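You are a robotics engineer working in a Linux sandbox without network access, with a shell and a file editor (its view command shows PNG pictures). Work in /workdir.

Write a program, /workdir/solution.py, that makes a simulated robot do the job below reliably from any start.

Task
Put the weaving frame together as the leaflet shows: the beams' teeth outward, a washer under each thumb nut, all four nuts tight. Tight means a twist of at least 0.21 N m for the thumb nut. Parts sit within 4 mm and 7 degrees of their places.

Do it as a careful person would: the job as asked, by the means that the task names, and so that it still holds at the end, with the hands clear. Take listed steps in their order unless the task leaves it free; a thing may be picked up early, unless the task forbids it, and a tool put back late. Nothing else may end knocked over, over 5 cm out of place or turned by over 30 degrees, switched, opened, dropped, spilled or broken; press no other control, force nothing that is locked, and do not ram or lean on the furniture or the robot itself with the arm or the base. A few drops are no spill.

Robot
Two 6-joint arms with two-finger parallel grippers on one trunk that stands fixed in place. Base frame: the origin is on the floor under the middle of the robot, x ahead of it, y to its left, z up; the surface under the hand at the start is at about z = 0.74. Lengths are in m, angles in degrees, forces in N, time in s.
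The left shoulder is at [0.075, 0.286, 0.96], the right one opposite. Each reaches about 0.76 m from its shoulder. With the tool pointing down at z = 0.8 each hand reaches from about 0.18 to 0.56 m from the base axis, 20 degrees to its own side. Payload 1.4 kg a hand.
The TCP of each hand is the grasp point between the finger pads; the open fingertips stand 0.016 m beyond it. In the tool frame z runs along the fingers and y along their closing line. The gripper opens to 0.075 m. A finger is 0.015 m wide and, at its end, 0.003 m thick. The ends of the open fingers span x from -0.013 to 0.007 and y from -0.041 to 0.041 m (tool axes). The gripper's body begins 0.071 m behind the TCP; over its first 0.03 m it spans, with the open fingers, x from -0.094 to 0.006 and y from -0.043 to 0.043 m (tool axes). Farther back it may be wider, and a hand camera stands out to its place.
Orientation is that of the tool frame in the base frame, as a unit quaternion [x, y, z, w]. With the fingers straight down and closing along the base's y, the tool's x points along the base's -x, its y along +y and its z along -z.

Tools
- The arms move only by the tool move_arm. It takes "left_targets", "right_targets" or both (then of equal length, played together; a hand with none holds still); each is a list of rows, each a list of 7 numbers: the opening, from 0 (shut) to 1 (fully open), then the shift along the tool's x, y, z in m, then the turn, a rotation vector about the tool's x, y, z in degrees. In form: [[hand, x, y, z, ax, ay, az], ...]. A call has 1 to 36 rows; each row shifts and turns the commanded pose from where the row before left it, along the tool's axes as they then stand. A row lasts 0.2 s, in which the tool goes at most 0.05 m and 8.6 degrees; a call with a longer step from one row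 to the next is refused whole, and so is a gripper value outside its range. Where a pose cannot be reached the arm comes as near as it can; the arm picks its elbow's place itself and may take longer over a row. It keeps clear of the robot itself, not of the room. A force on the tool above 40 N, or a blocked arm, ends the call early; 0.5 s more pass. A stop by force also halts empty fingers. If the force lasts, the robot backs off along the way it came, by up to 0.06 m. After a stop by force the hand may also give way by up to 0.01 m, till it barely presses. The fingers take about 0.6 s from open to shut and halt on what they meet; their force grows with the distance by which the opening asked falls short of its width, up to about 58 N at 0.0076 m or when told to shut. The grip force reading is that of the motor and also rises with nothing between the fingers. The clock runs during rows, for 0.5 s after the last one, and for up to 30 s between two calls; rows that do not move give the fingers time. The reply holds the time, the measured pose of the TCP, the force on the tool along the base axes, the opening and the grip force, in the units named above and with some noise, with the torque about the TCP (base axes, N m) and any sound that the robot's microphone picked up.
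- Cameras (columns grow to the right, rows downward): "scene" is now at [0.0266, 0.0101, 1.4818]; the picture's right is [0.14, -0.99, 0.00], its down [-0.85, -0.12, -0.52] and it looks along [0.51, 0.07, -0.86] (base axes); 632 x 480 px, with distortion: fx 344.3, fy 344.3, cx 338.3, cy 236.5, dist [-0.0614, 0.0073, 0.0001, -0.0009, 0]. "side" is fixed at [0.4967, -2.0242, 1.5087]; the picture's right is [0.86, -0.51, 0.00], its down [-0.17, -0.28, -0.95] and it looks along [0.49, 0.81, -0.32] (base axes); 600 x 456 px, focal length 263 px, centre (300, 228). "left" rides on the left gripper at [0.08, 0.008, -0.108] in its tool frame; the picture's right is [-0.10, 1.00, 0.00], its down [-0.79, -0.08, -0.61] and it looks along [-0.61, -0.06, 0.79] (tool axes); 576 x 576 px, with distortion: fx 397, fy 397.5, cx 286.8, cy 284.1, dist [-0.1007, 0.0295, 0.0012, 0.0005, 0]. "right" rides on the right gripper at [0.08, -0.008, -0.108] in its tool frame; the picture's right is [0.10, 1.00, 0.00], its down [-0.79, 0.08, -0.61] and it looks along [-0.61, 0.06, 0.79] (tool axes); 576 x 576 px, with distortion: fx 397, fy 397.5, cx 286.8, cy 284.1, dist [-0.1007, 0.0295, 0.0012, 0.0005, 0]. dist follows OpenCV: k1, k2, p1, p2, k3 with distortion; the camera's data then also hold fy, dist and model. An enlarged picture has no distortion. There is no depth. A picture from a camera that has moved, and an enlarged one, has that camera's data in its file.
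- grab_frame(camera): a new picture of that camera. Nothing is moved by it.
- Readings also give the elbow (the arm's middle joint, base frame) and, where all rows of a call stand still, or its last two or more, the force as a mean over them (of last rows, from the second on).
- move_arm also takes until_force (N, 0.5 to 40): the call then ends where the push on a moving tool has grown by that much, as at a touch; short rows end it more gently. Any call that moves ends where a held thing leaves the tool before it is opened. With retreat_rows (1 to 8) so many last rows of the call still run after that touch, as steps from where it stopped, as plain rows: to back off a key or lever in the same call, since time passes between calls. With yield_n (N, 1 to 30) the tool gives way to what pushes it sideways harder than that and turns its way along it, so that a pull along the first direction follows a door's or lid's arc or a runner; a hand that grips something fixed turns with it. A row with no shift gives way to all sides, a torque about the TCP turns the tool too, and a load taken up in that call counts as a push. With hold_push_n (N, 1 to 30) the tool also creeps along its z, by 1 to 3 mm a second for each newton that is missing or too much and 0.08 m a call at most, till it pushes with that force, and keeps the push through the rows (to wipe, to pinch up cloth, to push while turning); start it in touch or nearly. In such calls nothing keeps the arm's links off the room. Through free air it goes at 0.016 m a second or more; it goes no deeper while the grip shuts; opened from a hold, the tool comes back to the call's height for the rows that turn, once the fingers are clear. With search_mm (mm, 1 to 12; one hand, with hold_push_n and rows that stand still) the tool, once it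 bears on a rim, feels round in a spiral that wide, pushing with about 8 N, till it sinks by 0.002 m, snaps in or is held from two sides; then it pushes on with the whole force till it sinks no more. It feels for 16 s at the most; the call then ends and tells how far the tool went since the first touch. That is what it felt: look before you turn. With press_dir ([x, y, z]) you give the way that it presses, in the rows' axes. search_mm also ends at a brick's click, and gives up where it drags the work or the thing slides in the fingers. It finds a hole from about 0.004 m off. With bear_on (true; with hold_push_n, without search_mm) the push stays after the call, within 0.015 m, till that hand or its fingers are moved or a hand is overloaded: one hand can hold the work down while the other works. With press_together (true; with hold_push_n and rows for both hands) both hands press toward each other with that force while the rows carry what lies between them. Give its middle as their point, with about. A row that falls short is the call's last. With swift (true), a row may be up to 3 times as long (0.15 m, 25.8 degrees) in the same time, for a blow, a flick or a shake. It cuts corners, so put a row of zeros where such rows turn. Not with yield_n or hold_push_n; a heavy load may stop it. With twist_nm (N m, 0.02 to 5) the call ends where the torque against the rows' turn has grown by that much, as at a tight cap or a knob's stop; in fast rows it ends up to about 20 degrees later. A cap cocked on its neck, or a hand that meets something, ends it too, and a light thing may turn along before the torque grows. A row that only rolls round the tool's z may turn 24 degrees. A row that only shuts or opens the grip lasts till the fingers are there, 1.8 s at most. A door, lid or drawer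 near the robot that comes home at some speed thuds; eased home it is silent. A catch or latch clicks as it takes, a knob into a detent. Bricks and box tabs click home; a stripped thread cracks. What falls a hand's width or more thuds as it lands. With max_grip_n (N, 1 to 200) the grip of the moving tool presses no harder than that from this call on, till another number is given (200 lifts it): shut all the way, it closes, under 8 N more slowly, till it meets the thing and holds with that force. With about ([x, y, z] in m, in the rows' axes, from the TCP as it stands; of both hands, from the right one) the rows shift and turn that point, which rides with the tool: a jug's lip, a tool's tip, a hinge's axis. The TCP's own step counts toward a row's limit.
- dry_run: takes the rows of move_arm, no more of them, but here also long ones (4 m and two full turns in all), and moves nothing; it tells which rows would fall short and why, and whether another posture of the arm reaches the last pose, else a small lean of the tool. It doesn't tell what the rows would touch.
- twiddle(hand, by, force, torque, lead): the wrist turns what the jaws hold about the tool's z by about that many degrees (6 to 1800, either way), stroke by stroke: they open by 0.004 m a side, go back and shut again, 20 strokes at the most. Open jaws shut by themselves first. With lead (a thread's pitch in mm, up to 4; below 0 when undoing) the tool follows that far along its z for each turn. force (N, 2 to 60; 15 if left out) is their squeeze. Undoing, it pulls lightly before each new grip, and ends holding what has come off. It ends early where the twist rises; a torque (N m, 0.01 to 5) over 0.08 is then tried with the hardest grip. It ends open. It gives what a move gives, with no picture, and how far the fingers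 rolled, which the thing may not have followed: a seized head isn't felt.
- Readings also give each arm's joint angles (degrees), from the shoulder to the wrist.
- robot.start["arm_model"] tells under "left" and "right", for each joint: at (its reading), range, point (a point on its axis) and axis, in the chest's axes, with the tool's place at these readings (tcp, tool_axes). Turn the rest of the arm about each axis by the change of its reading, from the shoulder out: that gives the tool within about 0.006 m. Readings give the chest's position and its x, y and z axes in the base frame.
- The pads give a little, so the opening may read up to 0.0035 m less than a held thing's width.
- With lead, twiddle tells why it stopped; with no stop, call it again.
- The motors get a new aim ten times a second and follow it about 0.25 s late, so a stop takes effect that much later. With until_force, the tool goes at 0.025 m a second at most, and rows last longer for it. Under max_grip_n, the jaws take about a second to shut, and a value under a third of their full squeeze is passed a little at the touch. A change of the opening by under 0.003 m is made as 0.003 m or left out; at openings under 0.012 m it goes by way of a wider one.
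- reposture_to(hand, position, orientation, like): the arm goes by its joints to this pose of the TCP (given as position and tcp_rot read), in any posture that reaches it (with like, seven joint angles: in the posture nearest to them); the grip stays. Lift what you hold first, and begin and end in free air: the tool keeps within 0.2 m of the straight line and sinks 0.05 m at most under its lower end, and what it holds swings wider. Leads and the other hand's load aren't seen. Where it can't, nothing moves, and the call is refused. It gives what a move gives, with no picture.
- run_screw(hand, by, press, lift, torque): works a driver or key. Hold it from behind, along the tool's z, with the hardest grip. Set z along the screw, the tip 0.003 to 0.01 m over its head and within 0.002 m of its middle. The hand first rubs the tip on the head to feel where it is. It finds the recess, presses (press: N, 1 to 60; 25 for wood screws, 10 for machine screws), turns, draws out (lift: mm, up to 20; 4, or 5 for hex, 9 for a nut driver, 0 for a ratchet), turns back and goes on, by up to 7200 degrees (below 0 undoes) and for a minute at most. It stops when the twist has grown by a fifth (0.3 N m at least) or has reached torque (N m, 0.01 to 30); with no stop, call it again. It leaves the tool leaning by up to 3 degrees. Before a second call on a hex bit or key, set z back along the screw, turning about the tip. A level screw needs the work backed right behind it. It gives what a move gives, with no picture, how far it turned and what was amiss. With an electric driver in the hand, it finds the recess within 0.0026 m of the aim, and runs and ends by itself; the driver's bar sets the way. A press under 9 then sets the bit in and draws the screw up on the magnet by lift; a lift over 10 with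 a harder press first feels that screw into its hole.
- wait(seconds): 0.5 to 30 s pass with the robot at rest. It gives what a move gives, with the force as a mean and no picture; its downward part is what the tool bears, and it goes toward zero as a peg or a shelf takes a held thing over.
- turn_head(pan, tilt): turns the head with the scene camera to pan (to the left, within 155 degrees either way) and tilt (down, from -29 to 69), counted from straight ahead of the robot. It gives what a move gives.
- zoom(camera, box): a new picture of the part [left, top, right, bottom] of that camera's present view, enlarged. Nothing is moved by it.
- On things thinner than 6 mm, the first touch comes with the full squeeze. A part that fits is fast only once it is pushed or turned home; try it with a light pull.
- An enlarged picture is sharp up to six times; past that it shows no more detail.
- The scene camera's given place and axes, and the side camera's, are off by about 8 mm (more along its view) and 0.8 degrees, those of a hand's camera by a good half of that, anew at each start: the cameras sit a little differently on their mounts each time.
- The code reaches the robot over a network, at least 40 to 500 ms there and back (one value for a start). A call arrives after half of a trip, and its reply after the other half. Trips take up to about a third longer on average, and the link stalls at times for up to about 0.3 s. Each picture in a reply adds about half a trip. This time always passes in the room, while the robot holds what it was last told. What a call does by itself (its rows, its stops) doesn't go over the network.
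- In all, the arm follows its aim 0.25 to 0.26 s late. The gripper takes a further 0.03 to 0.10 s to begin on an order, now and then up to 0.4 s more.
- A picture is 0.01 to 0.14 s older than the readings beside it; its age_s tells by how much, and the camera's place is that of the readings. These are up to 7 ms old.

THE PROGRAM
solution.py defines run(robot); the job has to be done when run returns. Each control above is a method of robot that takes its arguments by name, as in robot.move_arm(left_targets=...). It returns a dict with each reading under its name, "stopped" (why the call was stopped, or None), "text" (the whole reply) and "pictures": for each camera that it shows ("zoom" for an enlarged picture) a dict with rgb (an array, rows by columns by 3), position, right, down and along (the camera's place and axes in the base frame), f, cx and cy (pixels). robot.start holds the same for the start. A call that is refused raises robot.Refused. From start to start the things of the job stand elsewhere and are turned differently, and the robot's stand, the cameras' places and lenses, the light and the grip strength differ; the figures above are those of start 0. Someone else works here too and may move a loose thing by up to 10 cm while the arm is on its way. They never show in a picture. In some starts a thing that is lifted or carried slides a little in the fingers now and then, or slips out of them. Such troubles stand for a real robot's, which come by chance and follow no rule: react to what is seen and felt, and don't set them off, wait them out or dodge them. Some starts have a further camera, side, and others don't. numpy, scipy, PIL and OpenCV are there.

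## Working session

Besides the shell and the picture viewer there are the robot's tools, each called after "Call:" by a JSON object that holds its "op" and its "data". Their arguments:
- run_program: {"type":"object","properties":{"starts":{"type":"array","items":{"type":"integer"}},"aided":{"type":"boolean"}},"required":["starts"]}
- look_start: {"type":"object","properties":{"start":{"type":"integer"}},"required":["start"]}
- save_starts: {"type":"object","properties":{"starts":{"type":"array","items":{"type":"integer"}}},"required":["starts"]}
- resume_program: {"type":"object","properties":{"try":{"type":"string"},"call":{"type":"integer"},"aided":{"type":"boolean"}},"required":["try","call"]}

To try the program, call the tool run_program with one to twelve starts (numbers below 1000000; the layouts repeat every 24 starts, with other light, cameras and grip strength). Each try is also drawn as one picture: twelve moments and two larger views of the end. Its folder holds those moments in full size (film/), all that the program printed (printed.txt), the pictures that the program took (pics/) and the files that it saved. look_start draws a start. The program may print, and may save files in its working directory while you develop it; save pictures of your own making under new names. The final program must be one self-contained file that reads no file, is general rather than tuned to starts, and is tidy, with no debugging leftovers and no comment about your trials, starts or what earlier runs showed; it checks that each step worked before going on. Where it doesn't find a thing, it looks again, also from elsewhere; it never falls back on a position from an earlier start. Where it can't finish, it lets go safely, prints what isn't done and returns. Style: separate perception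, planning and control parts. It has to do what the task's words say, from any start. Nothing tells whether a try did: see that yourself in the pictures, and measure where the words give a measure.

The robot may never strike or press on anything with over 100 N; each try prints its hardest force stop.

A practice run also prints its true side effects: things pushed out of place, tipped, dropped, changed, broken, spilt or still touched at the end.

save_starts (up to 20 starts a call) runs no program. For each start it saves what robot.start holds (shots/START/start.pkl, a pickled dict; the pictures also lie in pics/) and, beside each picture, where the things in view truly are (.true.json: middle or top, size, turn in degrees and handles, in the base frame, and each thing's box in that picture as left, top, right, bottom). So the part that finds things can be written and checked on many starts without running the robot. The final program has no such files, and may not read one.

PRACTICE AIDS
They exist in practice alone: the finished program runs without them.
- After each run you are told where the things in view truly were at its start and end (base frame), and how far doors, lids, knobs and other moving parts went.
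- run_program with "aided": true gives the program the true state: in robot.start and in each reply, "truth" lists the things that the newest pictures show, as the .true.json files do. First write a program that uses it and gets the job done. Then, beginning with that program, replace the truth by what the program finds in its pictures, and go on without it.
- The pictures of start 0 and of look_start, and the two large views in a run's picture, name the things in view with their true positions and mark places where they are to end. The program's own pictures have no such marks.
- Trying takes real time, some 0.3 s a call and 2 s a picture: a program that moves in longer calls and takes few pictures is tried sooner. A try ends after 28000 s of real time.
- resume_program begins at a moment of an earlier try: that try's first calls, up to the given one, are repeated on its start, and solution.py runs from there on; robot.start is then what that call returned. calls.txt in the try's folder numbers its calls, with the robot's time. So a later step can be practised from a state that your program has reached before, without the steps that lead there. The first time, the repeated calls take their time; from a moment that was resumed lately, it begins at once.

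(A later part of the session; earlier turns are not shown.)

```bash
cd /workdir; cat src/50_planning.py src/60_control.py
```

```text
# ======================================================================================
# Planning: grasps, stopovers for regrasping, and paths
# ======================================================================================
SPARE = 5 * MM   # between each open finger and a part


@functools.lru_cache(maxsize=None)
def hand_points(opening_mm):
    """Points all over the hand, in the tool frame: those of the fingers' ends, and the rest."""
    def cover(solid, spacing):
        axes = [np.linspace(a, b, int((b - a) / spacing) + 2) for a, b in zip(solid.corners.min(0), solid.corners.max(0))]
        grid = np.stack(np.meshgrid(*axes), -1).reshape(-1, 3)
        return grid[np.abs(solid.distance(grid) + spacing / 2) <= spacing / 2 + 1e-6]

    solids = gripper_shape(opening_mm).solids
    ends = [(a + (b - a) * share) for solid in solids[:2] for tip, neck in [solid.corners.reshape(2, 4, 3)]
            for side in (0, 1) for across in np.linspace(0, 1, 5) for share in (0, 0.08, 0.17, 0.28, 0.42, 0.6, 0.8)
            for a, b in [[face[side] + (face[side + 2] - face[side]) * across for face in (tip, neck)]]]
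    camera = [(82 + x, y, -113 + z) for x in (-15, 0, 15) for y in (-22, 0, 22) for z in (-15, 0, 15)]
    camera += [(x, 0, -108) for x in range(10, 70, 10)]
    rest = [cover(solid, 0.009) for solid in solids[2:4]] + [cover(solid, 0.018) for solid in solids[4:]]
    return np.array(ends), np.concatenate(rest + [s.corners for s in solids[2:]] + [np.array(camera) * MM])


def placed(poses, points):
    """Points (m, 3) of a frame, for each of its poses (n, 4, 4)."""
    return points @ poses[:, :3, :3].transpose(0, 2, 1) + poses[:, None, :3, 3]


def way_out(tool):
    """The direction in which a hand leaves a grasp: upward, between its fingers."""
    return unit(EZ - tool[:3, 1] * tool[2, 1])


class Move:
    """One carry: an arm takes a part with a grasp, to one of its places or else to a stopover."""

    def __init__(self, cost, arm, part, grasp, spin, place=None, stopover=None):
        self.cost, self.arm, self.part, self.place, self.stopover = cost, arm, part, place, stopover
        self.grasp, self.width = part.kind.spins[spin] @ part.kind.grasps[grasp], part.kind.widths[grasp]


class Slide:
    """One straight slide of a part over the top, with the fingertips hooked behind it; `hook` is in its frame."""
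    OPENING = 12 * MM

    def __init__(self, arm, part, hook, shift):
        self.arm, self.part, self.hook, self.shift = arm, part, hook, shift


def cost_of(move):
    return np.inf if move is None else move.cost


class Planner:
    """Plans for one part, among everything else on the bench."""
    REGRASP = 6.0   # the cost of a stopover

    def __init__(self, scene, arms, part, ignoring=(), adding=()):
        self.scene, self.arms, self.part, self.kind = scene, arms, part, part.kind
        self.others = [other for other in scene.loose() if other is not part and other not in ignoring]
        self.terrain = scene.terrain([part, *ignoring]).with_bodies(adding)
        self.tight, self.roomy, self.wide = (self.terrain.grown(m * MM) for m in (1.5, 4.5, 7.5))

    def costs(self, arm, tools, widths):
        """What each tool pose costs an arm: infinite if it is out of reach or the hand would hit something."""
        widths = np.broadcast_to(widths, len(tools))
        lean = np.degrees(np.arccos(np.clip(-tools[:, 2, 2], -1, 1)))
        slant = np.degrees(np.arcsin(np.minimum(np.abs(tools[:, 2, 1]), 1)))
        costs = np.where((lean < 57) & (slant < 36), (lean / 28) ** 2 + (slant / 16) ** 2, np.inf)
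        live = np.flatnonzero(np.isfinite(costs))
        above = tools[live]
        above[:, 2, 3] += 0.06
        margin = np.minimum(arm.linkage.margin(tools[live]), arm.linkage.margin(above) + 2)
        costs[live] += np.where(margin > 5, np.maximum(16 - margin, 0) / 5, np.inf)
        for miss in arm.misses:
            alike = np.einsum("nij,ij->n", tools[:, :3, :3], miss[:3, :3]) > 2.98
            costs += 2.0 * (alike & (np.linalg.norm(tools[:, :3, 3] - miss[:3, 3], axis=1) < 0.06))
        for width in np.unique(widths):
            live = np.flatnonzero(np.isfinite(costs) & (widths == width))
            ends, rest = hand_points(round((width + 2 * SPARE) / MM))
            ends = placed(tools[live], np.r_[ends, hand_points(round(width / MM))[0]])
            fits = self.tight.clearance(ends) > 0.3 * MM
            costs[live] += np.where(fits, 1.5 * (self.roomy.clearance(ends) < 0.3 * MM), np.inf)
            live = live[fits]
            room = self.wide.clearance(placed(tools[live], rest))
            sight = placed(tools[live], np.linspace((0.015, 0, -0.008), arm.mount[:3, 3], 24))
            costs[live] += np.where(room > 3 * MM, np.maximum(1 - room / 0.012, 0), np.inf)
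            costs[live] += 2.0 * (self.terrain.clearance(sight) < 0)
        return costs

    def options(self, poses):
        """For the part at each pose: the cost of each grasp for each arm (pose, arm, grasp), and its best spin."""
        kind = self.kind
        tools = np.array(poses)[:, None, None] @ kind.spins[:, None] @ kind.grasps
        widths = np.broadcast_to(kind.widths, tools.shape[:3]).ravel()
        costs = np.stack([self.costs(arm, tools.reshape(-1, 4, 4), widths).reshape(tools.shape[:3])
                          for arm in self.arms], 1)
        return costs.min(2) + kind.costs, costs.argmin(2)

    def covered(self):
        """Whether something lies over the part."""
        inner = self.terrain.grown(-Terrain.CELL)
        return any((inner.heights[tuple(cells.T)] > top + 2 * MM).sum() > 3
                   for cells, _, top in Terrain.columns(self.kind.shape, self.part.pose)
                   if len(cells) and top.max() > self.part.middle[2])

    def stopovers(self, near, count=9):
        """Poses in which the part can lie free on the board, near a point, and a cost for each."""
        flat = (np.abs(self.terrain.heights - BOARD_TOP) < 0.3 * MM).astype(np.uint8)
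        free = cv2.distanceTransform((self.terrain.heights < BOARD_TOP + MM).astype(np.uint8), cv2.DIST_L2, 3) * Terrain.CELL
        inland = cv2.distanceTransform(flat, cv2.DIST_L2, 3) * Terrain.CELL
        cells = np.argwhere((inland > 0.02) & (free > 0.026))[::23]
        spots = cells * Terrain.CELL + Terrain.CORNER
        penalty = 2 * np.maximum(1 - np.minimum(free, inland + 0.015)[tuple(cells.T)] / 0.05, 0)
        penalty += 3 * np.linalg.norm(spots - near, axis=1)
        chosen = []
        for i in np.argsort(penalty):
            if len(chosen) < count and all(np.linalg.norm(spots[i] - spots[j]) > 0.05 for j in chosen):
                chosen.append(i)
        poses, costs = [], []
        for rest in self.kind.rests[:3]:
            period = 180 if len(self.kind.spins) > 1 and (rest[2, 2] > 0.5) else 360
            for yaw in [0] if self.kind in (WASHER, NUT) else range(0, period, 30):
                pose = self.scene.board.pose @ turn(EZ, yaw) @ rest
                pose = shifted(pose, np.r_[(0.4, 0) - apply(pose, self.kind.shape.centre)[:2], 0])
                under = Terrain.underside(self.kind.shape, pose)[::3]
                for i in chosen:
                    shift = np.r_[spots[i] - (0.4, 0), 0]
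                    on_board = self.terrain.height(under + shift) > BOARD_TOP - MM
                    if self.wide.height(under + shift).max() < BOARD_TOP + MM and on_board.mean() > 0.9:
                        poses.append(shifted(pose, shift))
                        costs.append(penalty[i] + 1.0 * (rest is not self.kind.rests[0]))
        return poses, np.array(costs)

    def place_free(self, place):
        """Whether no loose part lies in the way of a place."""
        goal = self.scene.place_pose(self.kind, place)
        return Terrain().with_bodies(self.others).clearance(Terrain.underside(self.kind.shape, goal)) > 0

    def to_place(self, places):
        """The first move of the cheapest way to one of these places, or None."""
        places = [place for place in places if self.place_free(place)]
        if not places or self.covered():
            return None
        (start,), (spins,) = self.options([self.part.pose])
        goals = self.options([self.scene.place_pose(self.kind, place) for place in places])[0]

        def move(totals, **where):
            index, arm, grasp = np.unravel_index(totals.argmin(), totals.shape)
            where = {name: choices[index] for name, choices in where.items()}
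            return Move(totals.min(), self.arms[arm], self.part, grasp, spins[arm, grasp], **where)

        best = move(start + goals, place=places)
        if best.cost > self.REGRASP + 1 and np.isfinite(start).any():
            poses, extra = self.stopovers((self.scene.base.middle[0] - 0.08, 0.0))
            if poses:
                stops = self.options(poses)[0].astype(np.float32)
                onward = (stops + goals.min(0)).min((1, 2)) + extra + self.REGRASP
                second = (stops + onward[:, None, None]).min(0)
                onward = np.minimum(onward, (stops + second).min((1, 2)) + extra + self.REGRASP)
                best = min(best, move(start + stops + onward[:, None, None], stopover=poses), key=lambda m: m.cost)
        return best if np.isfinite(best.cost) else None

    def aside(self, spots):
        """The cheapest move that takes the part away from some spots and from the frame, or None."""
        poses, extra = self.stopovers(self.part.middle[:2] - (0.12, 0), 16)
        if self.covered() or not poses:
            return None
        middles = placed(np.array(poses), self.kind.shape.centre[None])[:, 0]
        distances = np.linalg.norm(middles[:, None] - np.r_[spots, [self.part.middle]], axis=2).min(1)
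        outside = (np.abs(apply(inverse(self.scene.base.pose), middles)[:, :2]) - (0.088, 0.13)).max(1)
        extra = extra + np.where(distances > 0.05, 0.3 / distances, np.inf) + 50 * np.maximum(0.07 - outside, 0)
        (start,), (spins,) = self.options([self.part.pose])
        totals = start + self.options(poses)[0] + extra[:, None, None]
        index, arm, grasp = np.unravel_index(totals.argmin(), totals.shape)
        move = Move(totals.min(), self.arms[arm], self.part, grasp, spins[arm, grasp], stopover=poses[index])
        return move if np.isfinite(move.cost) else None

    def sliding(self):
        """The first leg of a slide toward where the part can be taken, or None.

        A part swivels before the fingertips, so it may pass where it seems a little too wide.
        """
        part, cell = self.part, 0.01
        shifts = level_grid(np.eye(4), 20 * cell, 20 * cell, cell)
        swept = Terrain.underside(self.kind.shape, part.pose)[::5] + shifts[:, :, None]
        drops = self.terrain.grown(-6 * MM).clearance(swept)
        effort = 0.25 + 1.0 * (self.terrain.clearance(swept) < -2 * MM) + 0.3 * (self.wide.clearance(swept) < -2 * MM)
        effort[(drops < -3 * MM) | (shifts[..., 0] + part.middle[0] < self.scene.board.pose[0, 3] - 0.13)] = np.inf
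        taking, tried = np.full(effort.shape, np.inf), np.isfinite(effort) & (np.indices(effort.shape) % 2 == 0).all(0)
        ends = [shifted(part.pose, shift - EZ * max(drop, 0)) for shift, drop in zip(shifts[tried], drops[tried])]
        taking[tried] = 2 * self.options(ends)[0].min((1, 2)) if ends else np.inf
        left = taking
        for _ in range(50):
            left = np.minimum(taking, minimum_filter(left, 3) + effort)
        legs = []
        for end in np.argwhere(np.isfinite(left)):
            length = np.linalg.norm(end - 20)
            if 1.5 < length < 13:
                passed = np.round(np.linspace((20, 20), end, 2 * int(length))[2:]).astype(int)
                legs.append((left[tuple(end)] + 0.7 * length * effort[tuple(passed.T)].mean(), shifts[tuple(end)]))
        best = (np.inf, None)
        for total, shift in sorted(legs, key=lambda leg: leg[0])[:0 if self.covered() else 120:3]:
            if total < best[0] - 3:
                tools, widths = self.hooks(unit(shift)), Slide.OPENING - 2 * SPARE
                for arm in self.arms:
                    costs = total + 3 * np.abs(tools[:, :3, 1] @ unit(shift)) + np.max(
                        [self.costs(arm, frame(shift * share) @ tools, widths) for share in (0, 0.33, 0.67, 1)], 0)
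                    if costs.min() < best[0]:
                        best = (costs.min(), Slide(arm, part, inverse(part.pose) @ tools[costs.argmin()], shift))
        return best[1]

    def hooks(self, direction):
        """Tool poses with the fingertips just behind the part, for a slide in some direction."""
        part, ends = self.part, hand_points(round(Slide.OPENING / MM))[0]
        tools = np.concatenate([spin @ turn(EX, slant) @ touches(LEANS[2:])
                                for spin in about(EZ, 15) for slant in (-24, -12, 0, 12, 24)])
        height = 0.75 * part.middle[2] + 0.25 * apply(part.pose, self.kind.shape.corners)[:, 2].max()
        tools[:, :3, 3] += np.r_[part.middle[:2], height] - EZ * placed(tools, ends)[..., 2].min(1)[:, None]
        outline, touching = Terrain().with_bodies([part]).grown(3 * MM), np.arange(len(tools))
        while len(touching := touching[outline.clearance(placed(tools[touching], ends)) < -0.1 * MM]):
            tools[touching, :3, 3] -= direction * 1.5 * MM
        return tools

    def setting_down(self, arm, goals, width):
        """For the part as it sits in a hand: the cheapest of the poses that look like one of the goals, or None."""
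        poses = (np.array(goals)[:, None] @ self.kind.spins).reshape(-1, 4, 4)
        tools = poses @ inverse(arm.load.local)
        tools[:, 2, 3] += 1.5 * MM
        costs = self.costs(arm, tools, width)
        return poses[costs.argmin()] if np.isfinite(costs.min()) else None


def next_move(scene, arms, kind):
    """The next carry toward filling a kind's places, if need be one that clears the way; None if there is none.

    Far places come first: a hand leans over the near ones to reach them.
    """
    places = scene.vacant(kind)
    places = [place for place in places if kind.places[place][0, 3] > max(kind.places[p][0, 3] for p in places) - MM]

    def cheapest(parts, ignoring=()):
        moves = [Planner(scene, arms, part, ignoring).to_place(places) for part in parts]
        return min(filter(None, moves), key=cost_of, default=None)

    best = cheapest(scene.loose(kind))
    ideal = cheapest(scene.loose(kind), scene.loose()) if cost_of(best) > Planner.REGRASP else best
    if cost_of(ideal) + Planner.REGRASP >= cost_of(best):
        return best
    spots = np.array([ideal.part.middle] + [scene.place_pose(kind, place)[:3, 3] for place in places])
    distances = {other: other.kind.shape.distance(apply(inverse(other.pose), spots)).min() for other in scene.loose()}
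    near = sorted((other for other in distances if other is not ideal.part and distances[other] < 0.16), key=distances.get)
    gains = {other: cost_of(cheapest([ideal.part], [other])) for other in near}
    for other in sorted(near, key=lambda other: round(min(gains[other], 99))):
        move = Planner(scene, arms, other).aside(spots) if best is None or gains[other] + Planner.REGRASP < best.cost else None
        if move:
            return move
    return best


def first_of(moves):
    return next(filter(None, moves), None)


def fetching(scene, arms, parts):
    """A slide that brings one of some parts, which no hand can take where it lies, toward where it can."""
    planners = (Planner(scene, arms, part) for part in parts)
    return first_of(planner.sliding() for planner in planners if not np.isfinite(planner.options([planner.part.pose])[0]).any())


def making_room(scene, arms):
    """A move for a loose block or nut that lies where the beams and nuts are going to shut it in, or None."""
    coming = [Body(kind, scene.place_pose(kind, place)) for kind in (BEAM, NUT) for place in scene.vacant(kind)]
    spots = np.array([body.middle for body in coming])
    for part in scene.loose(BLOCK) + scene.loose(NUT):
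        if np.linalg.norm(spots - part.middle, axis=1).min() < 0.085:
            now = Planner(scene, arms, part)
            before, after = (planner.options([part.pose])[0].min() for planner in (now, Planner(scene, arms, part, (), coming)))
            if after > min(before + 3, 99) and (move := now.aside(spots) or now.sliding()):
                return move
    return None


def room_between(arm, tools, partner_tools):
    """For each of an arm's tool poses, how far it stays from the other arm in all the poses of that one."""
    spheres = np.array([(0, 0, 0, 28), (-18, 0, -30, 38), (-45, 0, -82, 66), (40, 0, -108, 28), (82, 0, -113, 33),
                        (-44, 0, -150, 52)]) * MM

    def centres(arm, tools):
        joints = arm.linkage.solve(tools)[1]
        forearm = [joints[:, 2] + (joints[:, 3] - joints[:, 2]) * share for share in (0, 0.33, 0.67, 1)]
        return np.concatenate([placed(tools, spheres[:, :3]), np.stack(forearm + [joints[:, 4]], 1)], 1)

    radii = np.r_[spheres[:, 3], [0.055] * 5]
    apart = np.linalg.norm(centres(arm, tools)[:, None, :, None] - centres(arm.partner, partner_tools)[:, None], axis=-1)
    return (apart - radii - radii[:, None]).min((1, 2, 3))


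class Turning:
    """How a nut is run down: one arm turns it in strokes, while the other one presses on the base."""
    SPOTS = [(x, y, 36) for x in (-45, 0, 45) for y in (-110, 110)] + [(x, y, 20) for x in (-75, 75) for y in (-65, 0, 70)]

    def __init__(self, scene, arms, nut):
        planner, stud = Planner(scene, arms, nut), scene.place_pose(NUT, nut.place)
        headings = np.array(about(EZ, 15))
        grasps = headings @ NUT.grasps[:, None]
        holds = np.concatenate([at(*spot) @ spin @ touches((0, 15, 30, 42)) for spot in self.SPOTS for spin in headings[::2]])
        levers = np.linalg.norm(holds[:, :2, 3] - NUT.places[nut.place][:2, 3], axis=1)
        self.cost = np.inf
        for arm in arms:
            tools, presses = stud @ grasps, scene.base.pose @ at(z=3) @ holds
            costs = planner.costs(arm, tools.reshape(-1, 4, 4), NUT.widths[0])
            holding = planner.costs(arm.partner, presses, 0.0) + (0.15 / levers) ** 2
            usable = np.flatnonzero(np.isfinite(holding) & (levers > 0.07))
            strokes = []
            for span, slowness in ((120, 0), (90, 0.5), (60, 1.5), (30, 5)):
                covered = (np.arange(len(headings))[:, None] - np.arange(span // 15 + 1)) % len(headings)
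                worst = costs.reshape(tools.shape[:2])[:, covered].max(2) + slowness
                strokes += [(worst[lean, first], span, lean, covered[first]) for lean, first in np.argwhere(np.isfinite(worst))]
            for cost, span, lean, covered in sorted(strokes, key=lambda stroke: stroke[0])[:12 if len(usable) else 0]:
                room = room_between(arm.partner, presses[usable], tools[lean, covered])
                totals = cost + holding[usable] + np.where(room > 0.02, np.maximum(0.07 - room, 0) / 0.015, np.inf)
                if totals.min() < self.cost:
                    self.cost, self.arm, self.span = totals.min(), arm, span
                    self.grasp, self.hold = grasps[lean, covered[0]], holds[usable[totals.argmin()]]


def path(arm, goal, terrain):
    """True tool poses that lead an arm to a goal, as low as the terrain allows; None if there is no way."""
    linkage, start = arm.linkage, arm.pose
    points = np.concatenate(hand_points(round(arm.grip / MM)))
    if arm.load is not None:
        points = np.r_[points, apply(inverse(start), Terrain.underside(arm.load.kind.shape, arm.load.pose)[::7])]
    first, last = linkage.angles(start), linkage.angles(goal)
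    drawn_in = [np.r_[angles[0], 10, 100, 68, 0, angles[5]] for angles in (first, (first + last) / 2, last)]
    for widened, vias in itertools.product(map(terrain.grown, (0.012, 0.006)), ([], drawn_in[1:2], drawn_in[::2])):
        poses = [start]
        for a, b in itertools.pairwise([first, *vias, last]):
            steps = int(np.abs(b - a).max() / 3.5) + 1
            poses += [linkage.pose(a + (b - a) * (i + 1) / steps) for i in range(steps)]
        poses = np.array(poses)
        lift = np.maximum(0.012 - widened.clearance(placed(poses, points)), 0)
        reach = np.arange(len(poses))
        poses[:, 2, 3] += np.array([lift[np.abs(reach - i) <= 3].max() for i in reach])
        room = room_between(arm, poses, arm.partner.pose[None])
        if (lift.max() < 0.13 and linkage.margin(poses).min() > min(0, linkage.margin(start)[0] - 1)
                and room.min() > min(0.01, room[0] - 0.005)):
            return [poses[0], *poses, poses[-1], goal]
    return None
# ======================================================================================
# Control: the arms
# ======================================================================================
FULL_OPENING = 0.075


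class Arm:
    """One arm. Its poses are true ones; the calibration turns them into what the robot is told."""

    def __init__(self, robot, side):
        self.robot, self.side, start = robot, side, robot.start
        self.linkage = Linkage(start["arm_model"][side], np.array(start["chest position"], float))
        self.calibration = Calibration(self.linkage)
        self.grip = FULL_OPENING   # the opening that is asked for
        self.load = self.view = self.partner = None
        self.misses = []           # poses at which something has gone wrong
        self.note(start)
        self.aim = self.reading    # the reading that the present command gives on average
        self.lens = Picture(start["pictures"][side])
        self.mount = inverse(self.reading) @ self.lens.read_pose

    def note(self, reply):
        position, quaternion = reply[f"{self.side}_position"], reply[f"{self.side}_tcp_rot"]
        self.reading = frame(position, Rotation.from_quat(quaternion).as_matrix())
        self.opening, self.stopped = reply[f"{self.side}_opening"], reply["stopped"]
        self.twist = reply[f"{self.side}_wrist_torque"][2]
        self.calibration.follow(self.reading)
        self.bend = np.zeros(6)   # by which a touch is seen to hold the tool off its calibrated pose

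    @property
    def pose(self):
        return nudged(self.calibration.estimate()[0], self.bend)

    @property
    def shape(self):
        return gripper_shape(round(self.opening / MM * 2) / 2)

    def rows(self, poses, step, degrees):
        """Moves the aim on through true poses; returns the rows for that, none longer than the step and turn."""
        rows = []
        for reading in self.calibration.readings_for(poses):
            distance, angle = gap(self.aim, reading)
            count = int(max(distance / step, angle / degrees)) + 1
            for a, b in itertools.pairwise(between(self.aim, reading, i / count) for i in range(count + 1)):
                change = inverse(a) @ b
                turning = np.degrees(rot_vector(change[:3, :3]))
                rows.append([self.grip / FULL_OPENING, *change[:3, 3].tolist(), *turning.tolist()])
            self.aim = reading
        return rows

    def grip_row(self, opening):
        self.grip = min(opening, FULL_OPENING)
        return [self.grip / FULL_OPENING, 0, 0, 0, 0, 0, 0]

    def play(self, rows, trust, **options):
        """The joints come to rest a little off at random, so only a share of a miss is trusted to recur."""
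        for first in range(0, len(rows), 36):
            reply = self.robot.move_arm(**{f"{self.side}_targets": rows[first:first + 36]}, **options)
            self.note(reply)
            if self.stopped:   # which sets the commands of both arms to where they are
                self.partner.note(reply)
                self.aim, self.partner.aim = self.reading, self.partner.reading
                return
        self.aim = between(self.aim, self.reading, trust)

    def follow(self, poses, step=0.03, degrees=7.5, trust=0.55, **options):
        self.play(self.rows(poses, step, degrees), trust, **options)

    def glide(self, goal, within=None, step=0.012, **options):
        """Moves straight to a pose; with `within`, it then corrects itself until the readings are that near."""
        self.follow([goal], step, **options)
        for _ in range(0 if within is None or self.stopped else 6):
            distance, angle = gap(self.pose, goal)
            if distance < within and angle < 0.6:
                break
            self.follow([goal], trust=0.35)

    def press(self, goal, step=0.002, **options):
        """Moves toward a pose that a touch may keep it from."""
        self.follow([goal], step, trust=0, **options)

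    def travel(self, goal, terrain):
        poses = path(self, goal, terrain)
        if poses is None:
            raise Setback(f"the {self.side} hand has no free way")
        self.follow(poses, trust=0.8)
        if self.stopped or gap(self.pose, goal)[0] > 0.015:
            raise Setback(f"the {self.side} hand did not get there ({self.stopped})")

    def set_grip(self, opening, force=None):
        if force is None:
            self.play([self.grip_row(opening)], 0)
        else:
            self.play([self.grip_row(opening)] * 2, 0, max_grip_n=force)
```

```bash
cd /workdir; cat src/65_handling.py src/67_screwing.py src/70_job.py
```

```text
# ======================================================================================
# Control: taking, setting down and seating parts
# ======================================================================================
class Hands:
    """Carries out moves, checking each stage by eye."""
    GRIP = 45   # N

    def __init__(self, scene, arms, eyes):
        self.scene, self.arms, self.eyes = scene, arms, eyes

    def park(self, arm):
        """Swings an arm out to its side, clear of the other arm and of the scene camera's view."""
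        side = 1 if arm.side == "left" else -1
        goal = frame((0.12, 0.51 * side, 1.0), turn(EZ, 60 * side)[:3, :3] @ DOWN)
        if gap(arm.pose, goal)[0] > 0.04:
            arm.travel(goal, self.scene.terrain())

    def bring(self, arm, goal):
        """Takes one arm to a pose, with the other one out of its way."""
        self.park(arm.partner)
        arm.travel(goal, self.scene.terrain())

    def calibrate(self, arm):
        """Finds where an arm's camera sits and how the arm errs, from a few views of the board."""
        side = 1 if arm.side == "left" else -1
        views = ((-70, 200, 130, 0, 0), (-60, 110, 110, 25, -30), (-20, 250, 115, 15, 35), (-90, 170, 100, -10, -50),
                 (-30, 160, 105, 30, 0))   # x, y, z (mm, board frame), lean and yaw (degrees)
        arm.calibration = Calibration(arm.linkage)
        arm.calibration.follow(arm.reading)
        arm.grip = FULL_OPENING
        for attempt in range(3):
            shots = []
            for x, y, z, lean, yaw in views:
                spot = apply(self.scene.board.pose, np.array([x - 15 * attempt, y * side, z]) * MM)
                bearing = heading(spot - arm.linkage.swivel)
                lean += 25 * (np.linalg.norm((spot - arm.linkage.swivel)[:2]) > 0.42 and lean < 15)
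                axes = turn(EZ, bearing) @ turn(EY, -lean) @ turn(EZ, yaw * side - bearing / 2)
                self.bring(arm, frame(spot, axes[:3, :3] @ DOWN))
                shots.append((arm.reading, Picture(self.eyes.picture(arm.side))))
            mount = finger_mount([picture for _, picture in shots], arm.mount)
            if mount is not None:
                arm.mount = mount
                for reading, picture in shots:
                    arm.calibration.follow(reading)
                    self.eyes.go_over(arm, picture)
                return
        raise Setback(f"the {arm.side} hand's fingertips do not show")

    def carry(self, move):
        if isinstance(move, Slide):
            self.slide(move)
        elif self.take(move):
            if move.place is None:
                self.set_down(move.arm, [move.stopover], move.width)
            else:
                self.seat(move.arm, move.place, move.width)

    def come_over(self, arm, part, local, rise):
        """Brings a hand over a part and looks; returns whether that lies as it was planned for."""
        planned = part.pose
        self.bring(arm, shifted(planned @ local, rise))
        mark = self.eyes.look(arm, part)
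        if mark < (LIKELY if part.level else SURE):
            if not self.eyes.find_again(arm, part) and mark < STILL_THERE:
                raise Setback(f"a {part.kind.name} is not where it was")
            part.local = part.kind.nearest(part.pose, planned)
        distance, angle = gap(planned @ local, part.pose @ local)
        return distance < 5 * MM and angle < 6 and not self.scene.seat(part)

    def slide(self, move):
        arm, part = move.arm, move.part
        arm.grip = Slide.OPENING
        if not self.come_over(arm, part, move.hook, EZ * 0.035):
            return
        behind = part.pose @ move.hook
        arm.glide(shifted(behind, EZ * 0.012), 1.5 * MM)
        arm.glide(behind, step=0.004)
        arm.press(shifted(behind, move.shift + unit(move.shift) * 4 * MM), 0.005, until_force=18)
        part.put(shifted(part.pose, (arm.pose - behind)[:3, 3] * [1, 1, 0]))
        arm.follow([shifted(arm.pose, EZ * rise - unit(move.shift) * 4 * MM) for rise in (3 * MM, 0.04)], 0.008)
        self.eyes.look(arm)
        if not self.eyes.find_again(arm, part):
            raise Setback(f"the {part.kind.name} has not come along")

    def take(self, move):
        """Takes up a part; returns False if it turns out to lie so that the move has to be planned anew."""
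        arm, part = move.arm, move.part
        planned = part.pose @ move.grasp
        out = way_out(planned)
        top = apply(part.pose, part.kind.shape.corners)[:, 2].max()
        rise = max(top - apply(planned, hand_points(round(move.width / MM))[0])[:, 2].min(), 0) + 4 * MM
        arm.grip = min(move.width + 2 * SPARE, FULL_OPENING)
        if not self.come_over(arm, part, move.grasp, out * (rise + 0.025)):
            return False
        arm.glide(shifted(part.pose @ move.grasp, out * rise), 2 * MM)
        if self.eyes.look(arm, part) < STILL_THERE:
            raise Setback(f"the {part.kind.name} has gone from under the hand")
        for _ in range(4):
            arm.glide(part.pose @ move.grasp, 0.9 * MM, 0.006)
            self.eyes.look(arm, part)
            if gap(arm.pose, part.pose @ move.grasp)[0] < (1.1 if part.kind is WASHER else 1.8) * MM:
                break
        before = inverse(arm.pose) @ part.pose
        arm.set_grip(0, self.GRIP)
        if not -4.5 * MM < arm.opening - move.width < 2.5 * MM:
            raise Setback(f"the fingers did not close on the {part.kind.name} as they should")
        squared = turned_about(before, np.zeros(3), aligning((before @ move.grasp)[:3, 1], EY))
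        part.carrier, part.local = arm, shifted(squared, -EY * (squared @ move.grasp)[1, 3])
        part.spread, part.place, arm.load = spread_of(0.5 if part.level else 1.5, 1.5 if part.level else 4), None, part
        arm.glide(shifted(arm.pose, out * (part.kind.entries[0] + 8 * MM)), step=0.008)
        self.check_load(arm)
        return True

    def check_load(self, arm, pressing=False):
        """Looks at the part in a hand and at what is under it."""
        part = arm.load
        if arm.opening < 0.6 * part.kind.widths.min() or self.eyes.look(arm, part, pressing) < STILL_THERE:
            raise Setback(f"the {part.kind.name} is not in the fingers as it was")

    def hover(self, arm, goals, width, height):
        """Brings a held part over the best of some goals; returns the pose that it is to take there."""
        goal = Planner(self.scene, self.arms, arm.load).setting_down(arm, goals, width)
        if goal is None:
            raise Setback(f"the {arm.load.kind.name} cannot be set down as it is held")
        self.bring(arm, shifted(goal, EZ * height) @ inverse(arm.load.local))
        self.check_load(arm)
        return goal

    def set_down(self, arm, stopovers, width):
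        part = arm.load
        goal = self.hover(arm, stopovers, width, 0.02)
        arm.glide(shifted(goal, EZ * 4 * MM) @ inverse(part.local))
        self.check_load(arm)
        arm.press(shifted(goal, -EZ * 0.5 * MM) @ inverse(part.local))
        self.let_go(arm, width)
        part.put(goal)
        part.level, part.spread = True, lying_spread(1.5, 3)
        self.withdraw(arm, part)

    def let_go(self, arm, width):
        arm.load.set_loose()
        arm.load = None
        arm.set_grip(width + 2 * SPARE)

    def withdraw(self, arm, part):
        """Lifts the open fingers off a part; returns the part's mark as it is seen then."""
        top = apply(part.pose, part.kind.shape.corners)[:, 2].max()
        rise = max(top - apply(arm.pose, hand_points(round(arm.opening / MM))[0])[:, 2].min(), 0) + 0.012
        arm.glide(shifted(arm.pose, way_out(arm.pose) * rise), step=0.01)
        return self.eyes.look(arm, part)

    def enter(self, arm, local, entry):
        """Lowers a held part past the height at which it can catch on something; `local` is its place on the base.

        If it stops on the rim, it is led round in widening circles under light pressure until it drops in.
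        """
        base, part = self.scene.base, arm.load

        def tool_at(height, aside=0.0):
            return shifted(base.pose @ local, EZ * height + aside) @ inverse(part.local)

        for _ in range(3):
            for _ in range(4):
                arm.glide(tool_at(entry + 3 * MM), step=0.006)
                self.check_load(arm)
                sideways, _, angle = offset_from(part.kind, part.pose, base.pose @ local)
                if sideways < 0.9 * MM and angle < 1.5:
                    break
            aim = np.zeros(3)
            for radius in (0, 3 * MM, 4.5 * MM, 6 * MM):
                circle = [tool_at(entry - 4 * MM, aim + turn(EZ, bearing)[:3, 0] * radius) for bearing in range(0, 480, 40)]
                arm.follow(circle * (radius > 0) + [tool_at(entry - 5.5 * MM, aim)], max(radius * 0.7, MM), trust=0)
                self.check_load(arm, pressing=True)
                if offset_from(part.kind, part.pose, base.pose @ local)[1].max() < entry - 2.8 * MM:
                    return
                aim = np.clip(aim - 0.7 * (part.pose - base.pose @ local)[:3, 3] * [1, 1, 0], -4 * MM, 4 * MM)
        raise Setback(f"the {part.kind.name} does not go on")

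    def seat(self, arm, place, width):
        """Lowers a held part onto its studs or into its socket."""
        scene, part = self.scene, arm.load
        kind = part.kind
        local = inverse(scene.base.pose) @ self.hover(arm, [scene.place_pose(kind, place)], width, kind.entries[0] + 0.02)
        for entry in kind.entries:
            self.enter(arm, local, entry)
        local = shifted(local, EZ * kind.thread)
        arm.press(scene.base.pose @ local @ inverse(part.local), 0.003)
        self.check_load(arm, pressing=True)
        self.let_go(arm, width)
        part.put(scene.base.pose @ local)
        part.level, part.spread = False, spread_of(1.2, math.degrees(1.2 * MM / kind.shape.radius))
        if self.withdraw(arm, part) < STILL_THERE or not scene.seat(part):
            raise Setback(f"the {kind.name} does not sit in its place")

    def put_away(self, arm):
        """Sets a hand's load down on a free spot, without counting on how it sits in the fingers."""
        part = arm.load
        arm.glide(shifted(arm.pose, EZ * 0.04), step=0.006)
        planner = Planner(self.scene, self.arms, part)
        spots = planner.stopovers(part.middle[:2])[0]
        goal = planner.setting_down(arm, spots, arm.opening) if spots else None
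        if goal is not None:
            with contextlib.suppress(Setback):
                self.bring(arm, shifted(goal, EZ * 0.025) @ inverse(part.local))
        lowest = np.r_[Terrain.underside(part.kind.shape, part.pose), apply(arm.pose, hand_points(0)[0])]
        arm.press(shifted(arm.pose, -EZ * (planner.terrain.clearance(lowest) - MM)), 0.003)

    def clear(self):
        """Empties both hands, lifts them off whatever they touch, and parks them."""
        for arm in self.arms:
            if arm.load is not None:
                if arm.opening > 0.6 * arm.load.kind.widths.min():
                    self.put_away(arm)
                self.let_go(arm, arm.opening)
            elif 3 * MM < arm.opening > arm.grip:
                arm.set_grip(arm.opening + 2 * SPARE)
            if arm.pose[2, 3] < BOARD_TOP + 0.08:
                arm.glide(shifted(arm.pose, way_out(arm.pose) * 0.045), step=0.008)
        for arm in sorted(self.arms, key=lambda arm: -arm.linkage.angles(arm.pose)[0] * np.sign(arm.linkage.swivel[1])):
            self.park(arm)

    def search(self):
        """Looks over the bench with the hands' cameras, until no part is missing."""
        scene = self.scene
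        for y, x in itertools.product((-380, -230, -80, 80, 230, 380, -500, 500), (70, -70)):
            if not any(scene.missing(kind) for kind in STEPS):
                return
            spot = apply(scene.board.pose, np.array([x, y, 0]) * MM)
            arm = min(self.arms, key=lambda arm: np.linalg.norm(spot - arm.linkage.swivel))
            out = (spot - arm.linkage.swivel) * [1, 1, 0]
            axes = turn(EZ, heading(out)) @ turn(EY, -np.interp(np.linalg.norm(out), (0.35, 0.65), (-10, 25)))
            spot = arm.linkage.swivel * [1, 1, 0] + unit(out) * min(np.linalg.norm(out) - 0.06, 0.5) + EZ * (BOARD_TOP + 0.13)
            with contextlib.suppress(Setback):
                self.bring(arm, frame(spot, axes[:3, :3] @ DOWN))
                self.eyes.look(arm)
                self.eyes.find_parts(self.eyes.finder(arm))
# ======================================================================================
# Control: screwing the nuts down
# ======================================================================================
class Screwing:
    """Runs one nut down its stud and tightens it, with the other hand holding the base."""
    TWIST = 0.36       # N m, on top of what is read while the nut runs freely
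    STIFFNESS = 0.025  # N m per degree, once it is seated
    PITCH = 1 * MM
    MOST_TURNS = 14
    LEANING = 8 * MM   # how far the holding hand aims below the base's top
    OPEN, SHUT = NUT.widths[0] + 9 * MM, NUT.widths[0] - 5 * MM

    def __init__(self, hands, nut):
        self.hands, self.scene, self.eyes, self.nut = hands, hands.scene, hands.eyes, nut
        self.plan = Turning(self.scene, hands.arms, nut)
        if not np.isfinite(self.plan.cost):
            raise Setback("a nut cannot be reached for turning")
        self.arm, self.helper = self.plan.arm, self.plan.arm.partner
        self.height = nut.local[2, 3] - NUT.places[nut.place][2, 3]
        self.turned = 0.0

    def run(self):
        self.hold_base()
        self.approach()
        self.run_down()
        self.tighten()
        self.arm.glide(self.tool_at(self.angle(), 0.012))
        self.measure()
        self.arm.glide(shifted(self.arm.pose, EZ * 0.02))
        self.helper.glide(shifted(self.helper.pose, EZ * 0.04))
        if self.height > 1.5 * MM:
            raise Setback("a nut has stuck above its washer")
        self.nut.tight = True

    def tool_at(self, angle, lift=0.0):
        """The turning hand's pose at an angle of its stroke."""
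        stud = self.scene.place_pose(NUT, self.nut.place)
        return shifted(stud @ turn(EZ, -angle) @ self.plan.grasp, EZ * (self.height + lift))

    def arc(self, start, end, degrees, lift=0.0):
        """The rows for a part of the stroke."""
        angles = np.linspace(start, end, int(abs(end - start) / degrees) + 2)[1:]
        return self.arm.rows([self.tool_at(angle, lift) for angle in angles], 0.03, degrees * 1.05)

    def angle(self):
        """How far along its stroke the turning hand is."""
        middle = self.plan.span / 2
        return middle + wrapped(heading(self.tool_at(middle)[:3, 1]) - heading(self.arm.pose[:3, 1]))

    def holding_pose(self, height):
        return shifted(self.scene.base.pose @ self.plan.hold, EZ * height)

    def hold_base(self):
        self.helper.grip = 0.0
        self.hands.bring(self.helper, self.holding_pose(0.035))
        self.eyes.look(self.helper, self.scene.base)
        self.helper.glide(self.holding_pose(5 * MM), 2 * MM)
        self.helper.press(self.holding_pose(-self.LEANING), 0.003)

    def approach(self):
        self.arm.grip = self.OPEN
        self.arm.travel(self.tool_at(0, 0.03), self.scene.terrain())
        if not self.measure():
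            self.nut.set_loose()
            raise Setback("the nut does not show on its stud")
        self.arm.glide(self.tool_at(0, 0.012), 2 * MM)
        self.arm.glide(self.tool_at(0), 1.5 * MM, 0.006)
        self.measure()

    def measure(self):
        """Looks how high the nut stands on its stud; returns whether it shows."""
        nut = self.nut
        nut.spread = spread_of((0.3, 0.3, 1), (0.5, 0.5, 6))
        if self.eyes.look(self.arm, nut) < STILL_THERE:
            return False
        seen = inverse(NUT.places[nut.place]) @ nut.local
        sight = apply(inverse(nut.pose), (self.arm.pose @ self.arm.mount)[:3, 3]) @ seen[:3, :3].T
        self.height = seen[2, 3] - sight[2] * (seen[:2, 3] @ sight[:2]) / (sight[:2] @ sight[:2])
        nut.local = NUT.places[nut.place] @ at(z=self.height / MM, yaw=heading(seen[:3, 0]))
        return True

    def count(self, degrees):
        """Takes note of a turn of the nut, after which its flats lie along the fingers."""
        self.turned += max(degrees, 30)
        if self.turned > self.MOST_TURNS * 360:
            raise Setback("a nut does not come tight")
        self.height = max(self.height - degrees / 360 * self.PITCH, 0)
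        flats = heading(self.plan.grasp[:3, 1]) - heading(NUT.grasps[0][:3, 1]) - self.angle()
        self.nut.local = NUT.places[self.nut.place] @ at(z=self.height / MM, yaw=flats)

    def go_back(self):
        """Brings the open fingers to the start of a stroke."""
        arm = self.arm
        if arm.stopped:
            self.helper.press(self.holding_pose(-self.LEANING), 0.004)
        if arm.grip < self.OPEN or self.angle() > 5:
            arm.play([arm.grip_row(self.OPEN)] + self.arc(self.angle(), 0, 24.1), 0.55, swift=True)
        if gap(arm.pose, self.tool_at(0))[0] > 2 * MM:
            arm.glide(self.tool_at(0), 2 * MM)

    def run_down(self):
        """Quick strokes, until the nut is about half a turn from its seat."""
        arm, span = self.arm, self.plan.span
        while (strokes := int(min((self.height / self.PITCH - 0.3) * 360, 600) // span)) > 0:
            self.go_back()
            rows = []
            for _ in range(strokes):
                rows += [arm.grip_row(self.SHUT)] + self.arc(0, span, 24.1, -0.7 * MM)
                rows += [arm.grip_row(self.OPEN)] + self.arc(span, 0, 24.1)
            arm.play(rows, 0.55, swift=True, twist_nm=self.TWIST)
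            if arm.stopped:
                arm.grip = self.SHUT
                return
            self.count(strokes * span)
            self.measure()

    def tighten(self):
        """Turns the nut on in steps and feels the twist after each, until that is high enough."""
        arm, span, twists = self.arm, self.plan.span, []
        missing, nearly = self.TWIST, 0
        while missing > 0 and nearly < 5:   # a weak grip slips over the nut's corners just short of the full twist
            self.go_back()
            arm.set_grip(0, 200)
            if not -4.5 * MM < arm.opening - NUT.widths[0] < 2.5 * MM:
                raise Setback("the fingers did not close on the nut")
            angle = 0.0
            while angle < span and missing > 0 and not arm.stopped:
                ahead = min(angle + np.clip(missing / self.STIFFNESS, 3, 15), span)
                arm.play(self.arc(angle, ahead, 8.1, -0.7 * MM), 0)
                twists.append(arm.twist)
                missing = self.TWIST + np.clip(np.median(twists[:7]), 0.03, 0.2) - arm.twist
                angle, nearly = ahead, nearly + (missing < 0.08)
            self.count(angle)
        arm.set_grip(self.OPEN)
# ======================================================================================
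# The job
# ======================================================================================
class Job:
    """Works through the leaflet's steps; after a setback it starts again from what it then sees."""
    MOST_SETBACKS = 16
    MOST_STALLS = 6    # setbacks in a row with nothing done between them
    MOST_MOVES = 12    # for one place

    def __init__(self, robot):
        self.robot, self.scene = robot, Scene()
        self.arms = [Arm(robot, side) for side in ("left", "right")]
        self.arms[0].partner, self.arms[1].partner = self.arms[::-1]
        self.eyes = Eyes(robot, self.scene)
        self.hands = Hands(self.scene, self.arms, self.eyes)
        self.calibrated = False

    def to_do(self):
        """What is left, in the leaflet's order: a kind for each vacant place, and each nut that is not tight."""
        left = []
        for kind in STEPS:
            left += [kind] * len(self.scene.vacant(kind))
            left += [nut for nut in self.scene.seated(NUT) if kind is NUT and not nut.tight]
        return left

    def look_over(self):
        """Takes the hands out of the way and finds everything afresh."""
        self.hands.clear()
        if self.scene.board is None:
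            self.eyes.find_board()
            self.calibrated = False
        self.eyes.survey()
        for arm in () if self.calibrated else self.arms:
            self.hands.calibrate(arm)
        self.calibrated = True

    def fill(self, kind):
        """Fills one of a kind's places."""
        scene, arms, vacant = self.scene, self.arms, self.scene.vacant(kind)
        if not scene.loose(kind):
            self.hands.search()
        for _ in range(self.MOST_MOVES):
            if scene.vacant(kind) != vacant:
                return
            move = (kind is BEAM and making_room(scene, arms) or next_move(scene, arms, kind)
                    or fetching(scene, arms, scene.loose(kind) + scene.loose()))
            if move is None:
                raise Setback(f"no {kind.name} can be taken to its place")
            self.hands.carry(move)
        raise Setback(f"no {kind.name} gets to its place")

    def work(self):
        """Goes on until a look over the finished frame shows nothing left to do."""
        stalls = 0
        for _ in range(self.MOST_SETBACKS):
            try:
                self.look_over()
                if not self.to_do():
                    return
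                while self.to_do():
                    step = self.to_do()[0]
                    if isinstance(step, Kind):
                        self.fill(step)
                    else:
                        Screwing(self.hands, step).run()
                    stalls = 0
            except (Setback, self.robot.Refused, ValueError, IndexError, cv2.error) as setback:
                print(f"Looking again: {setback}.")
                for arm in self.arms:
                    arm.misses.append(arm.pose)
                stalls += 1
                self.calibrated &= stalls != 3
                if stalls == self.MOST_STALLS:
                    return

    def report(self):
        left = [f"a {step.name} is not in its place" if isinstance(step, Kind) else "a nut is not tight"
                for step in self.to_do()]
        print("Not done: " + "; ".join(left) + "." if left else "The weaving frame is put together.")


def run(robot):
    job = Job(robot)
    try:
        job.work()
    finally:
        with contextlib.suppress(Setback, robot.Refused):
            job.hands.clear()
        job.report()
```

```bash
cd /workdir; cat dev/debug.py; cat dev/R dev/L; ls runs | tail -12
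```

```text
# ---- development only ----
import time as _time, pickle as _pickle, sys as _sys, traceback as _tb
np.set_printoptions(linewidth=200,suppress=True,precision=1)
_N=[0]; _T0=_time.time(); _ROBOT=[None]; _CALLS=[0]
_LOG=open('log.txt','w'); _REC=None if globals().get('REPLAY') else open('record.pkl','wb')
_print=print; _SIM=[0]
def log(*a): _print(f'[{_CALLS[0]}]',*a,file=_LOG,flush=True)
def _record(n,k,r):
    if _REC is None: return
    if isinstance(r,dict): r=dict(r,pictures={c:dict(p,rgb=cv2.imencode('.png',np.asarray(p['rgb'],np.uint8),[cv2.IMWRITE_PNG_COMPRESSION,1])[1]) for c,p in (r.get('pictures') or {}).items()})
    _pickle.dump((n,k,r),_REC); _REC.flush()
class _P(_pickle.Pickler):
    def persistent_id(s,o):
        if isinstance(o,Proxy): return 'robot'
        if isinstance(o,Kind): return o.name.upper()
        if isinstance(o,type) and globals().get(o.__name__) is o: return o.__name__
class _PL(_P):
    def persistent_id(s,o):
        if isinstance(o,np.ndarray) and o.nbytes>500000 and o.ndim>1: return 'None'
        return _P.persistent_id(s,o)
class _U(_pickle.Unpickler):
    def persistent_load(s,i): return _ROBOT[0] if i=='robot' else None if i=='None' else globals()[i]
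def snapshot(o):
    if _REC is None: return
    for a in o.arms: a.view=None
    with open(f'snap{_CALLS[0]:04d}.pkl','wb') as f: _P(f).dump((_N[0],o))
def restore(path):
    _N[0],o=_U(open(path,'rb')).load(); _CALLS[0]=int(path[-8:-4]); o.arms[0].partner,o.arms[1].partner=o.arms[::-1]; return o
_NAMES={'toothed warp beam':'beam','heddle block':'block','grooved heddle bar':'bar','weaving comb':'comb','thick washer':'washer','thumb nut':'nut','frame base':'base','weaving frame board':'board'}
class Proxy:
    def __init__(s,r): s._r=r; s.start=r.start; s.Refused=r.Refused; s.last=None; _ROBOT[0]=s; _record('start',{},r.start)
    def __getattr__(s,n):
        f=getattr(s._r,n)
        def g(**k):
            try: r=f(**k)
            except s.Refused as e:
                log('REFUSED',n,e); _record(n,k,str(e)); raise
            _CALLS[0]+=1; s.last=r; _record(n,k,r); _SIM[0]=r.get('time_s',_SIM[0])
            if r.get('stopped'): log('STOP',n,r['stopped'])
            for l in r.get('text','').split('\n'):
                if any(w in l for w in('sound','heard','thud','click','crack')): log('SOUND',l)
            return r
        return g
_go=Eyes.go_over
def _go2(self,arm,picture,focus=None,pressing=False):
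    t=_time.time(); pre=arm.calibration.estimate()[0]; fp=None if focus is None else focus.local
    m=None; _LAST[:]=0,0,0,0
    if _REC is not None:
        with open(f'look{_N[0]+1:03d}.pkl','wb') as f: _PL(f).dump((self,arm,picture,focus,pressing,cv2.imencode('.png',picture.rgb,[cv2.IMWRITE_PNG_COMPRESSION,1])[1]))
    try:
        m=_go(self,arm,picture,focus,pressing); return m
    finally:
        st=step_between(pre,arm.pose); _N[0]+=1; txt=''
        if focus is not None:
            d=step_between(fp,focus.local); txt=f'm {m if m is None else round(m,2)} d {np.linalg.norm(d[:3])*1000:.1f}/{np.degrees(np.linalg.norm(d[3:])):.1f}'
            if focus.carrier is not None and focus.kind.places:
                pl=min(range(len(focus.kind.places)),key=lambda i:np.linalg.norm(self.scene.place_pose(focus.kind,i)[:3,3]-focus.pose[:3,3]))
                g=focus.kind.nearest(self.scene.place_pose(focus.kind,pl),focus.pose); e=step_between(g,focus.pose)
                if np.linalg.norm(e[:2])<.01: txt+=f' P {e[:3]*1000} {np.degrees(np.linalg.norm(e[3:])):.1f}'
        log(f'{arm.side[0]}{_N[0]}{"z"*int(picture.focal[0]>500)} {_LAST[0]:.2f}/{_LAST[1]:.0f} b{_LAST[2]:.1f}/{_LAST[3]:.0f} t {np.linalg.norm(st[:3])*1000:.1f}/{np.degrees(np.linalg.norm(st[3:])):.1f}',txt)
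        C=arm.pose@arm.mount; Ci=inverse(C); sc=self.scene
        bodies=[sc.board,sc.base]+sc.parts; scen=[(b.kind.shape,Ci@b.pose,-1e-4) for b in bodies]+[(arm.shape,inverse(arm.mount),.8e-3)]
        im=picture.rgb.copy()
        for b,(s_,T,_) in zip(bodies,scen):
            if picture.may_show(s_,T):
                for p in Trace(picture,s_,T,scen,5).pixels: cv2.circle(im,tuple(np.round(p*16).astype(int).tolist()),12,(0,255,0) if b is focus else (255,0,255),-1,cv2.LINE_AA,4)
        for p in picture.project(apply(inverse(arm.mount),np.concatenate([s.corners for s in arm.shape.solids[:2]]))): cv2.circle(im,tuple(np.round(p*16).astype(int).tolist()),24,(0,255,255),-1,cv2.LINE_AA,4)
        cv2.imwrite(f'look{_N[0]:03d}.jpg',im[...,::-1])
Eyes.go_over=_go2
_LAST=[0,0,0,0]; _run=Fit.run
def _run2(self,s):
    r=_run(self,s)
    if len(self.things)>1 and self.viewer.support>_LAST[0]: _LAST[:]=self.viewer.support,self.viewer.count,self.things[1].presence,self.things[1].count
    return r
Fit.run=_run2
_carry=Hands.carry
def _carry2(self,m):
    snapshot(self)
    if isinstance(m,Slide):
        log('SLIDE',m.arm.side,m.part.kind.name,m.part.middle*1000,'by',m.shift*1000,'lean %.0f'%angle_between((m.part.pose@m.hook)[:3,2],-EZ)); _carry(self,m); log('slid to',m.part.middle*1000,m.part.level); return
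    T=m.part.pose@m.grasp
    log('MOVE',m.arm.side,m.part.kind.name,'from',m.part.middle*1000,'cost %.1f'%m.cost,'lean %.0f'%angle_between(T[:3,2],-EZ),'w',m.width,'to',m.place if m.stopover is None else (m.stopover[:3,3]*1000,round(heading(m.stopover[:3,0])),round(angle_between(m.stopover[:3,2],EZ))),f't={_time.time()-_T0:.0f}')
    return _carry(self,m)
Hands.carry=_carry2
_survey=Eyes.survey
def _survey2(self):
    t=_time.time(); _survey(self)
    log('SURVEY %.0fs'%(_time.time()-t),'base',self.scene.base.pose[:2,3]*1000,'; '.join(f"{p.kind.name}{'' if p.level else '~'} {np.round(p.middle*1000).astype(int)}" for p in self.scene.loose()),'seated',len(self.scene.seated()))
    h=self.scene.terrain().heights; cv2.imwrite('terrain.png',np.clip((h[::-1,::-1]-.73)*2000,0,255).astype(np.uint8))
Eyes.survey=_survey2
_play=Arm.play
def _play2(self,rows,trust,**k):
    _play(self,rows,trust,**k)
    if _sys._getframe(1).f_code.co_name=='tighten' and self.twist>.15: log('T',self.twist,self.opening)
    if 'twist_nm' in k:
        r=self.robot.last; s=self.side; log(f"S {len(rows)} {'swift' if k.get('swift') else ''} o{r[s+'_opening']*1000:.1f} T{r[s+'_wrist_torque'][2]} F{np.array(r[s+'_contact_force'])} H{r[self.partner.side+'_contact_force'][2]} t{r['time_s']:.0f}/{_time.time()-_T0:.0f}")
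Arm.play=_play2
_srun=Screwing.run
def _srun2(self):
    snapshot(self.hands); p=self.plan; log('SCREW',self.nut.place,p.arm.side,p.span,'lean %.0f'%angle_between(p.grasp[:3,2],-EZ),'hold',p.hold[:3,3]*1000,'cost %.1f'%p.cost); return _srun(self)
Screwing.run=_srun2
_fa=Eyes.find_again
def _fa2(self,arm,part):
    t=_time.time(); a=part.pose; ok=_fa(self,arm,part); log(ok,'FOUND AGAIN %.0f/%.0f'%(gap(a,part.kind.nearest(part.pose,a))[0]*1000,gap(a,part.kind.nearest(part.pose,a))[1]),part.level,'%.0fs'%(_time.time()-t))
    return ok
Eyes.find_again=_fa2
def print(*a):
    e=_sys.exc_info()
    log('SETBACK' if e[0] else 'PRINT',*a,'<'.join(f.name for f in _tb.extract_tb(e[2])[::-1] if not f.name.startswith('_')) if e[0] else '', f"sim {_SIM[0]:.0f} real {_time.time()-_T0:.0f}")
    if e[0] and not issubclass(e[0],Setback): log(_tb.format_exc())
    _sys.stdout.write(' '.join(map(str,a))+'\n')
_realrun=run
def run(robot):
    robot=Proxy(robot)
    if robot.start['time_s']==0: return _realrun(robot)
    path=open('/workdir/dev/resume.txt').read().strip(); h=restore(path); open('first.txt','w').write(str(_CALLS[0]))
    for a in h.arms:
        old=a.reading; a.note(robot.start); log('resync',gap(old,a.reading))
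        if gap(old,a.reading)[0]>.003: a.aim=a.reading
    j=Job.__new__(Job); j.robot,j.scene,j.arms,j.eyes,j.hands,j.calibrated=robot,h.scene,h.arms,h.eyes,h,True
    lo=j.look_over
    def once(): j.look_over=lo
    j.look_over=once; j.work(); h.clear(); j.report()
#!/bin/bash
# R RUN FROM TO: the log between two calls
awk -F'[][]' -v a=$2 -v b=$3 '$2>=a && $2<=b' /workdir/runs/$1*/log.txt | sed 's/  */ /g; s/\[ /[/g; s/ \]/]/g; s/np.float64//g; s/array//g' | cut -c1-${W:-170}
#!/bin/bash
# L RUN [grep-pattern]: a run's log, squeezed. Default pattern: the main events
for d in /workdir/runs/$1*; do echo "== $(basename $d)"; grep -E "${2:-MOVE|SLIDE|slid|SETBACK|PRINT|STOP|SOUND|SURVEY|FOUND|SCREW|REFUSED|Error}" $d/log.txt | sed 's/  */ /g; s/\[ /[/g; s/ \]/]/g; s/np.float64//g; s/array//g' | cut -c1-${W:-170}; done
029_start0
029_start1
029_start3
029_start7
030_start24
030_start25
030_start27
030_start31
031_start28
031_start30
031_start32
031_start48
```

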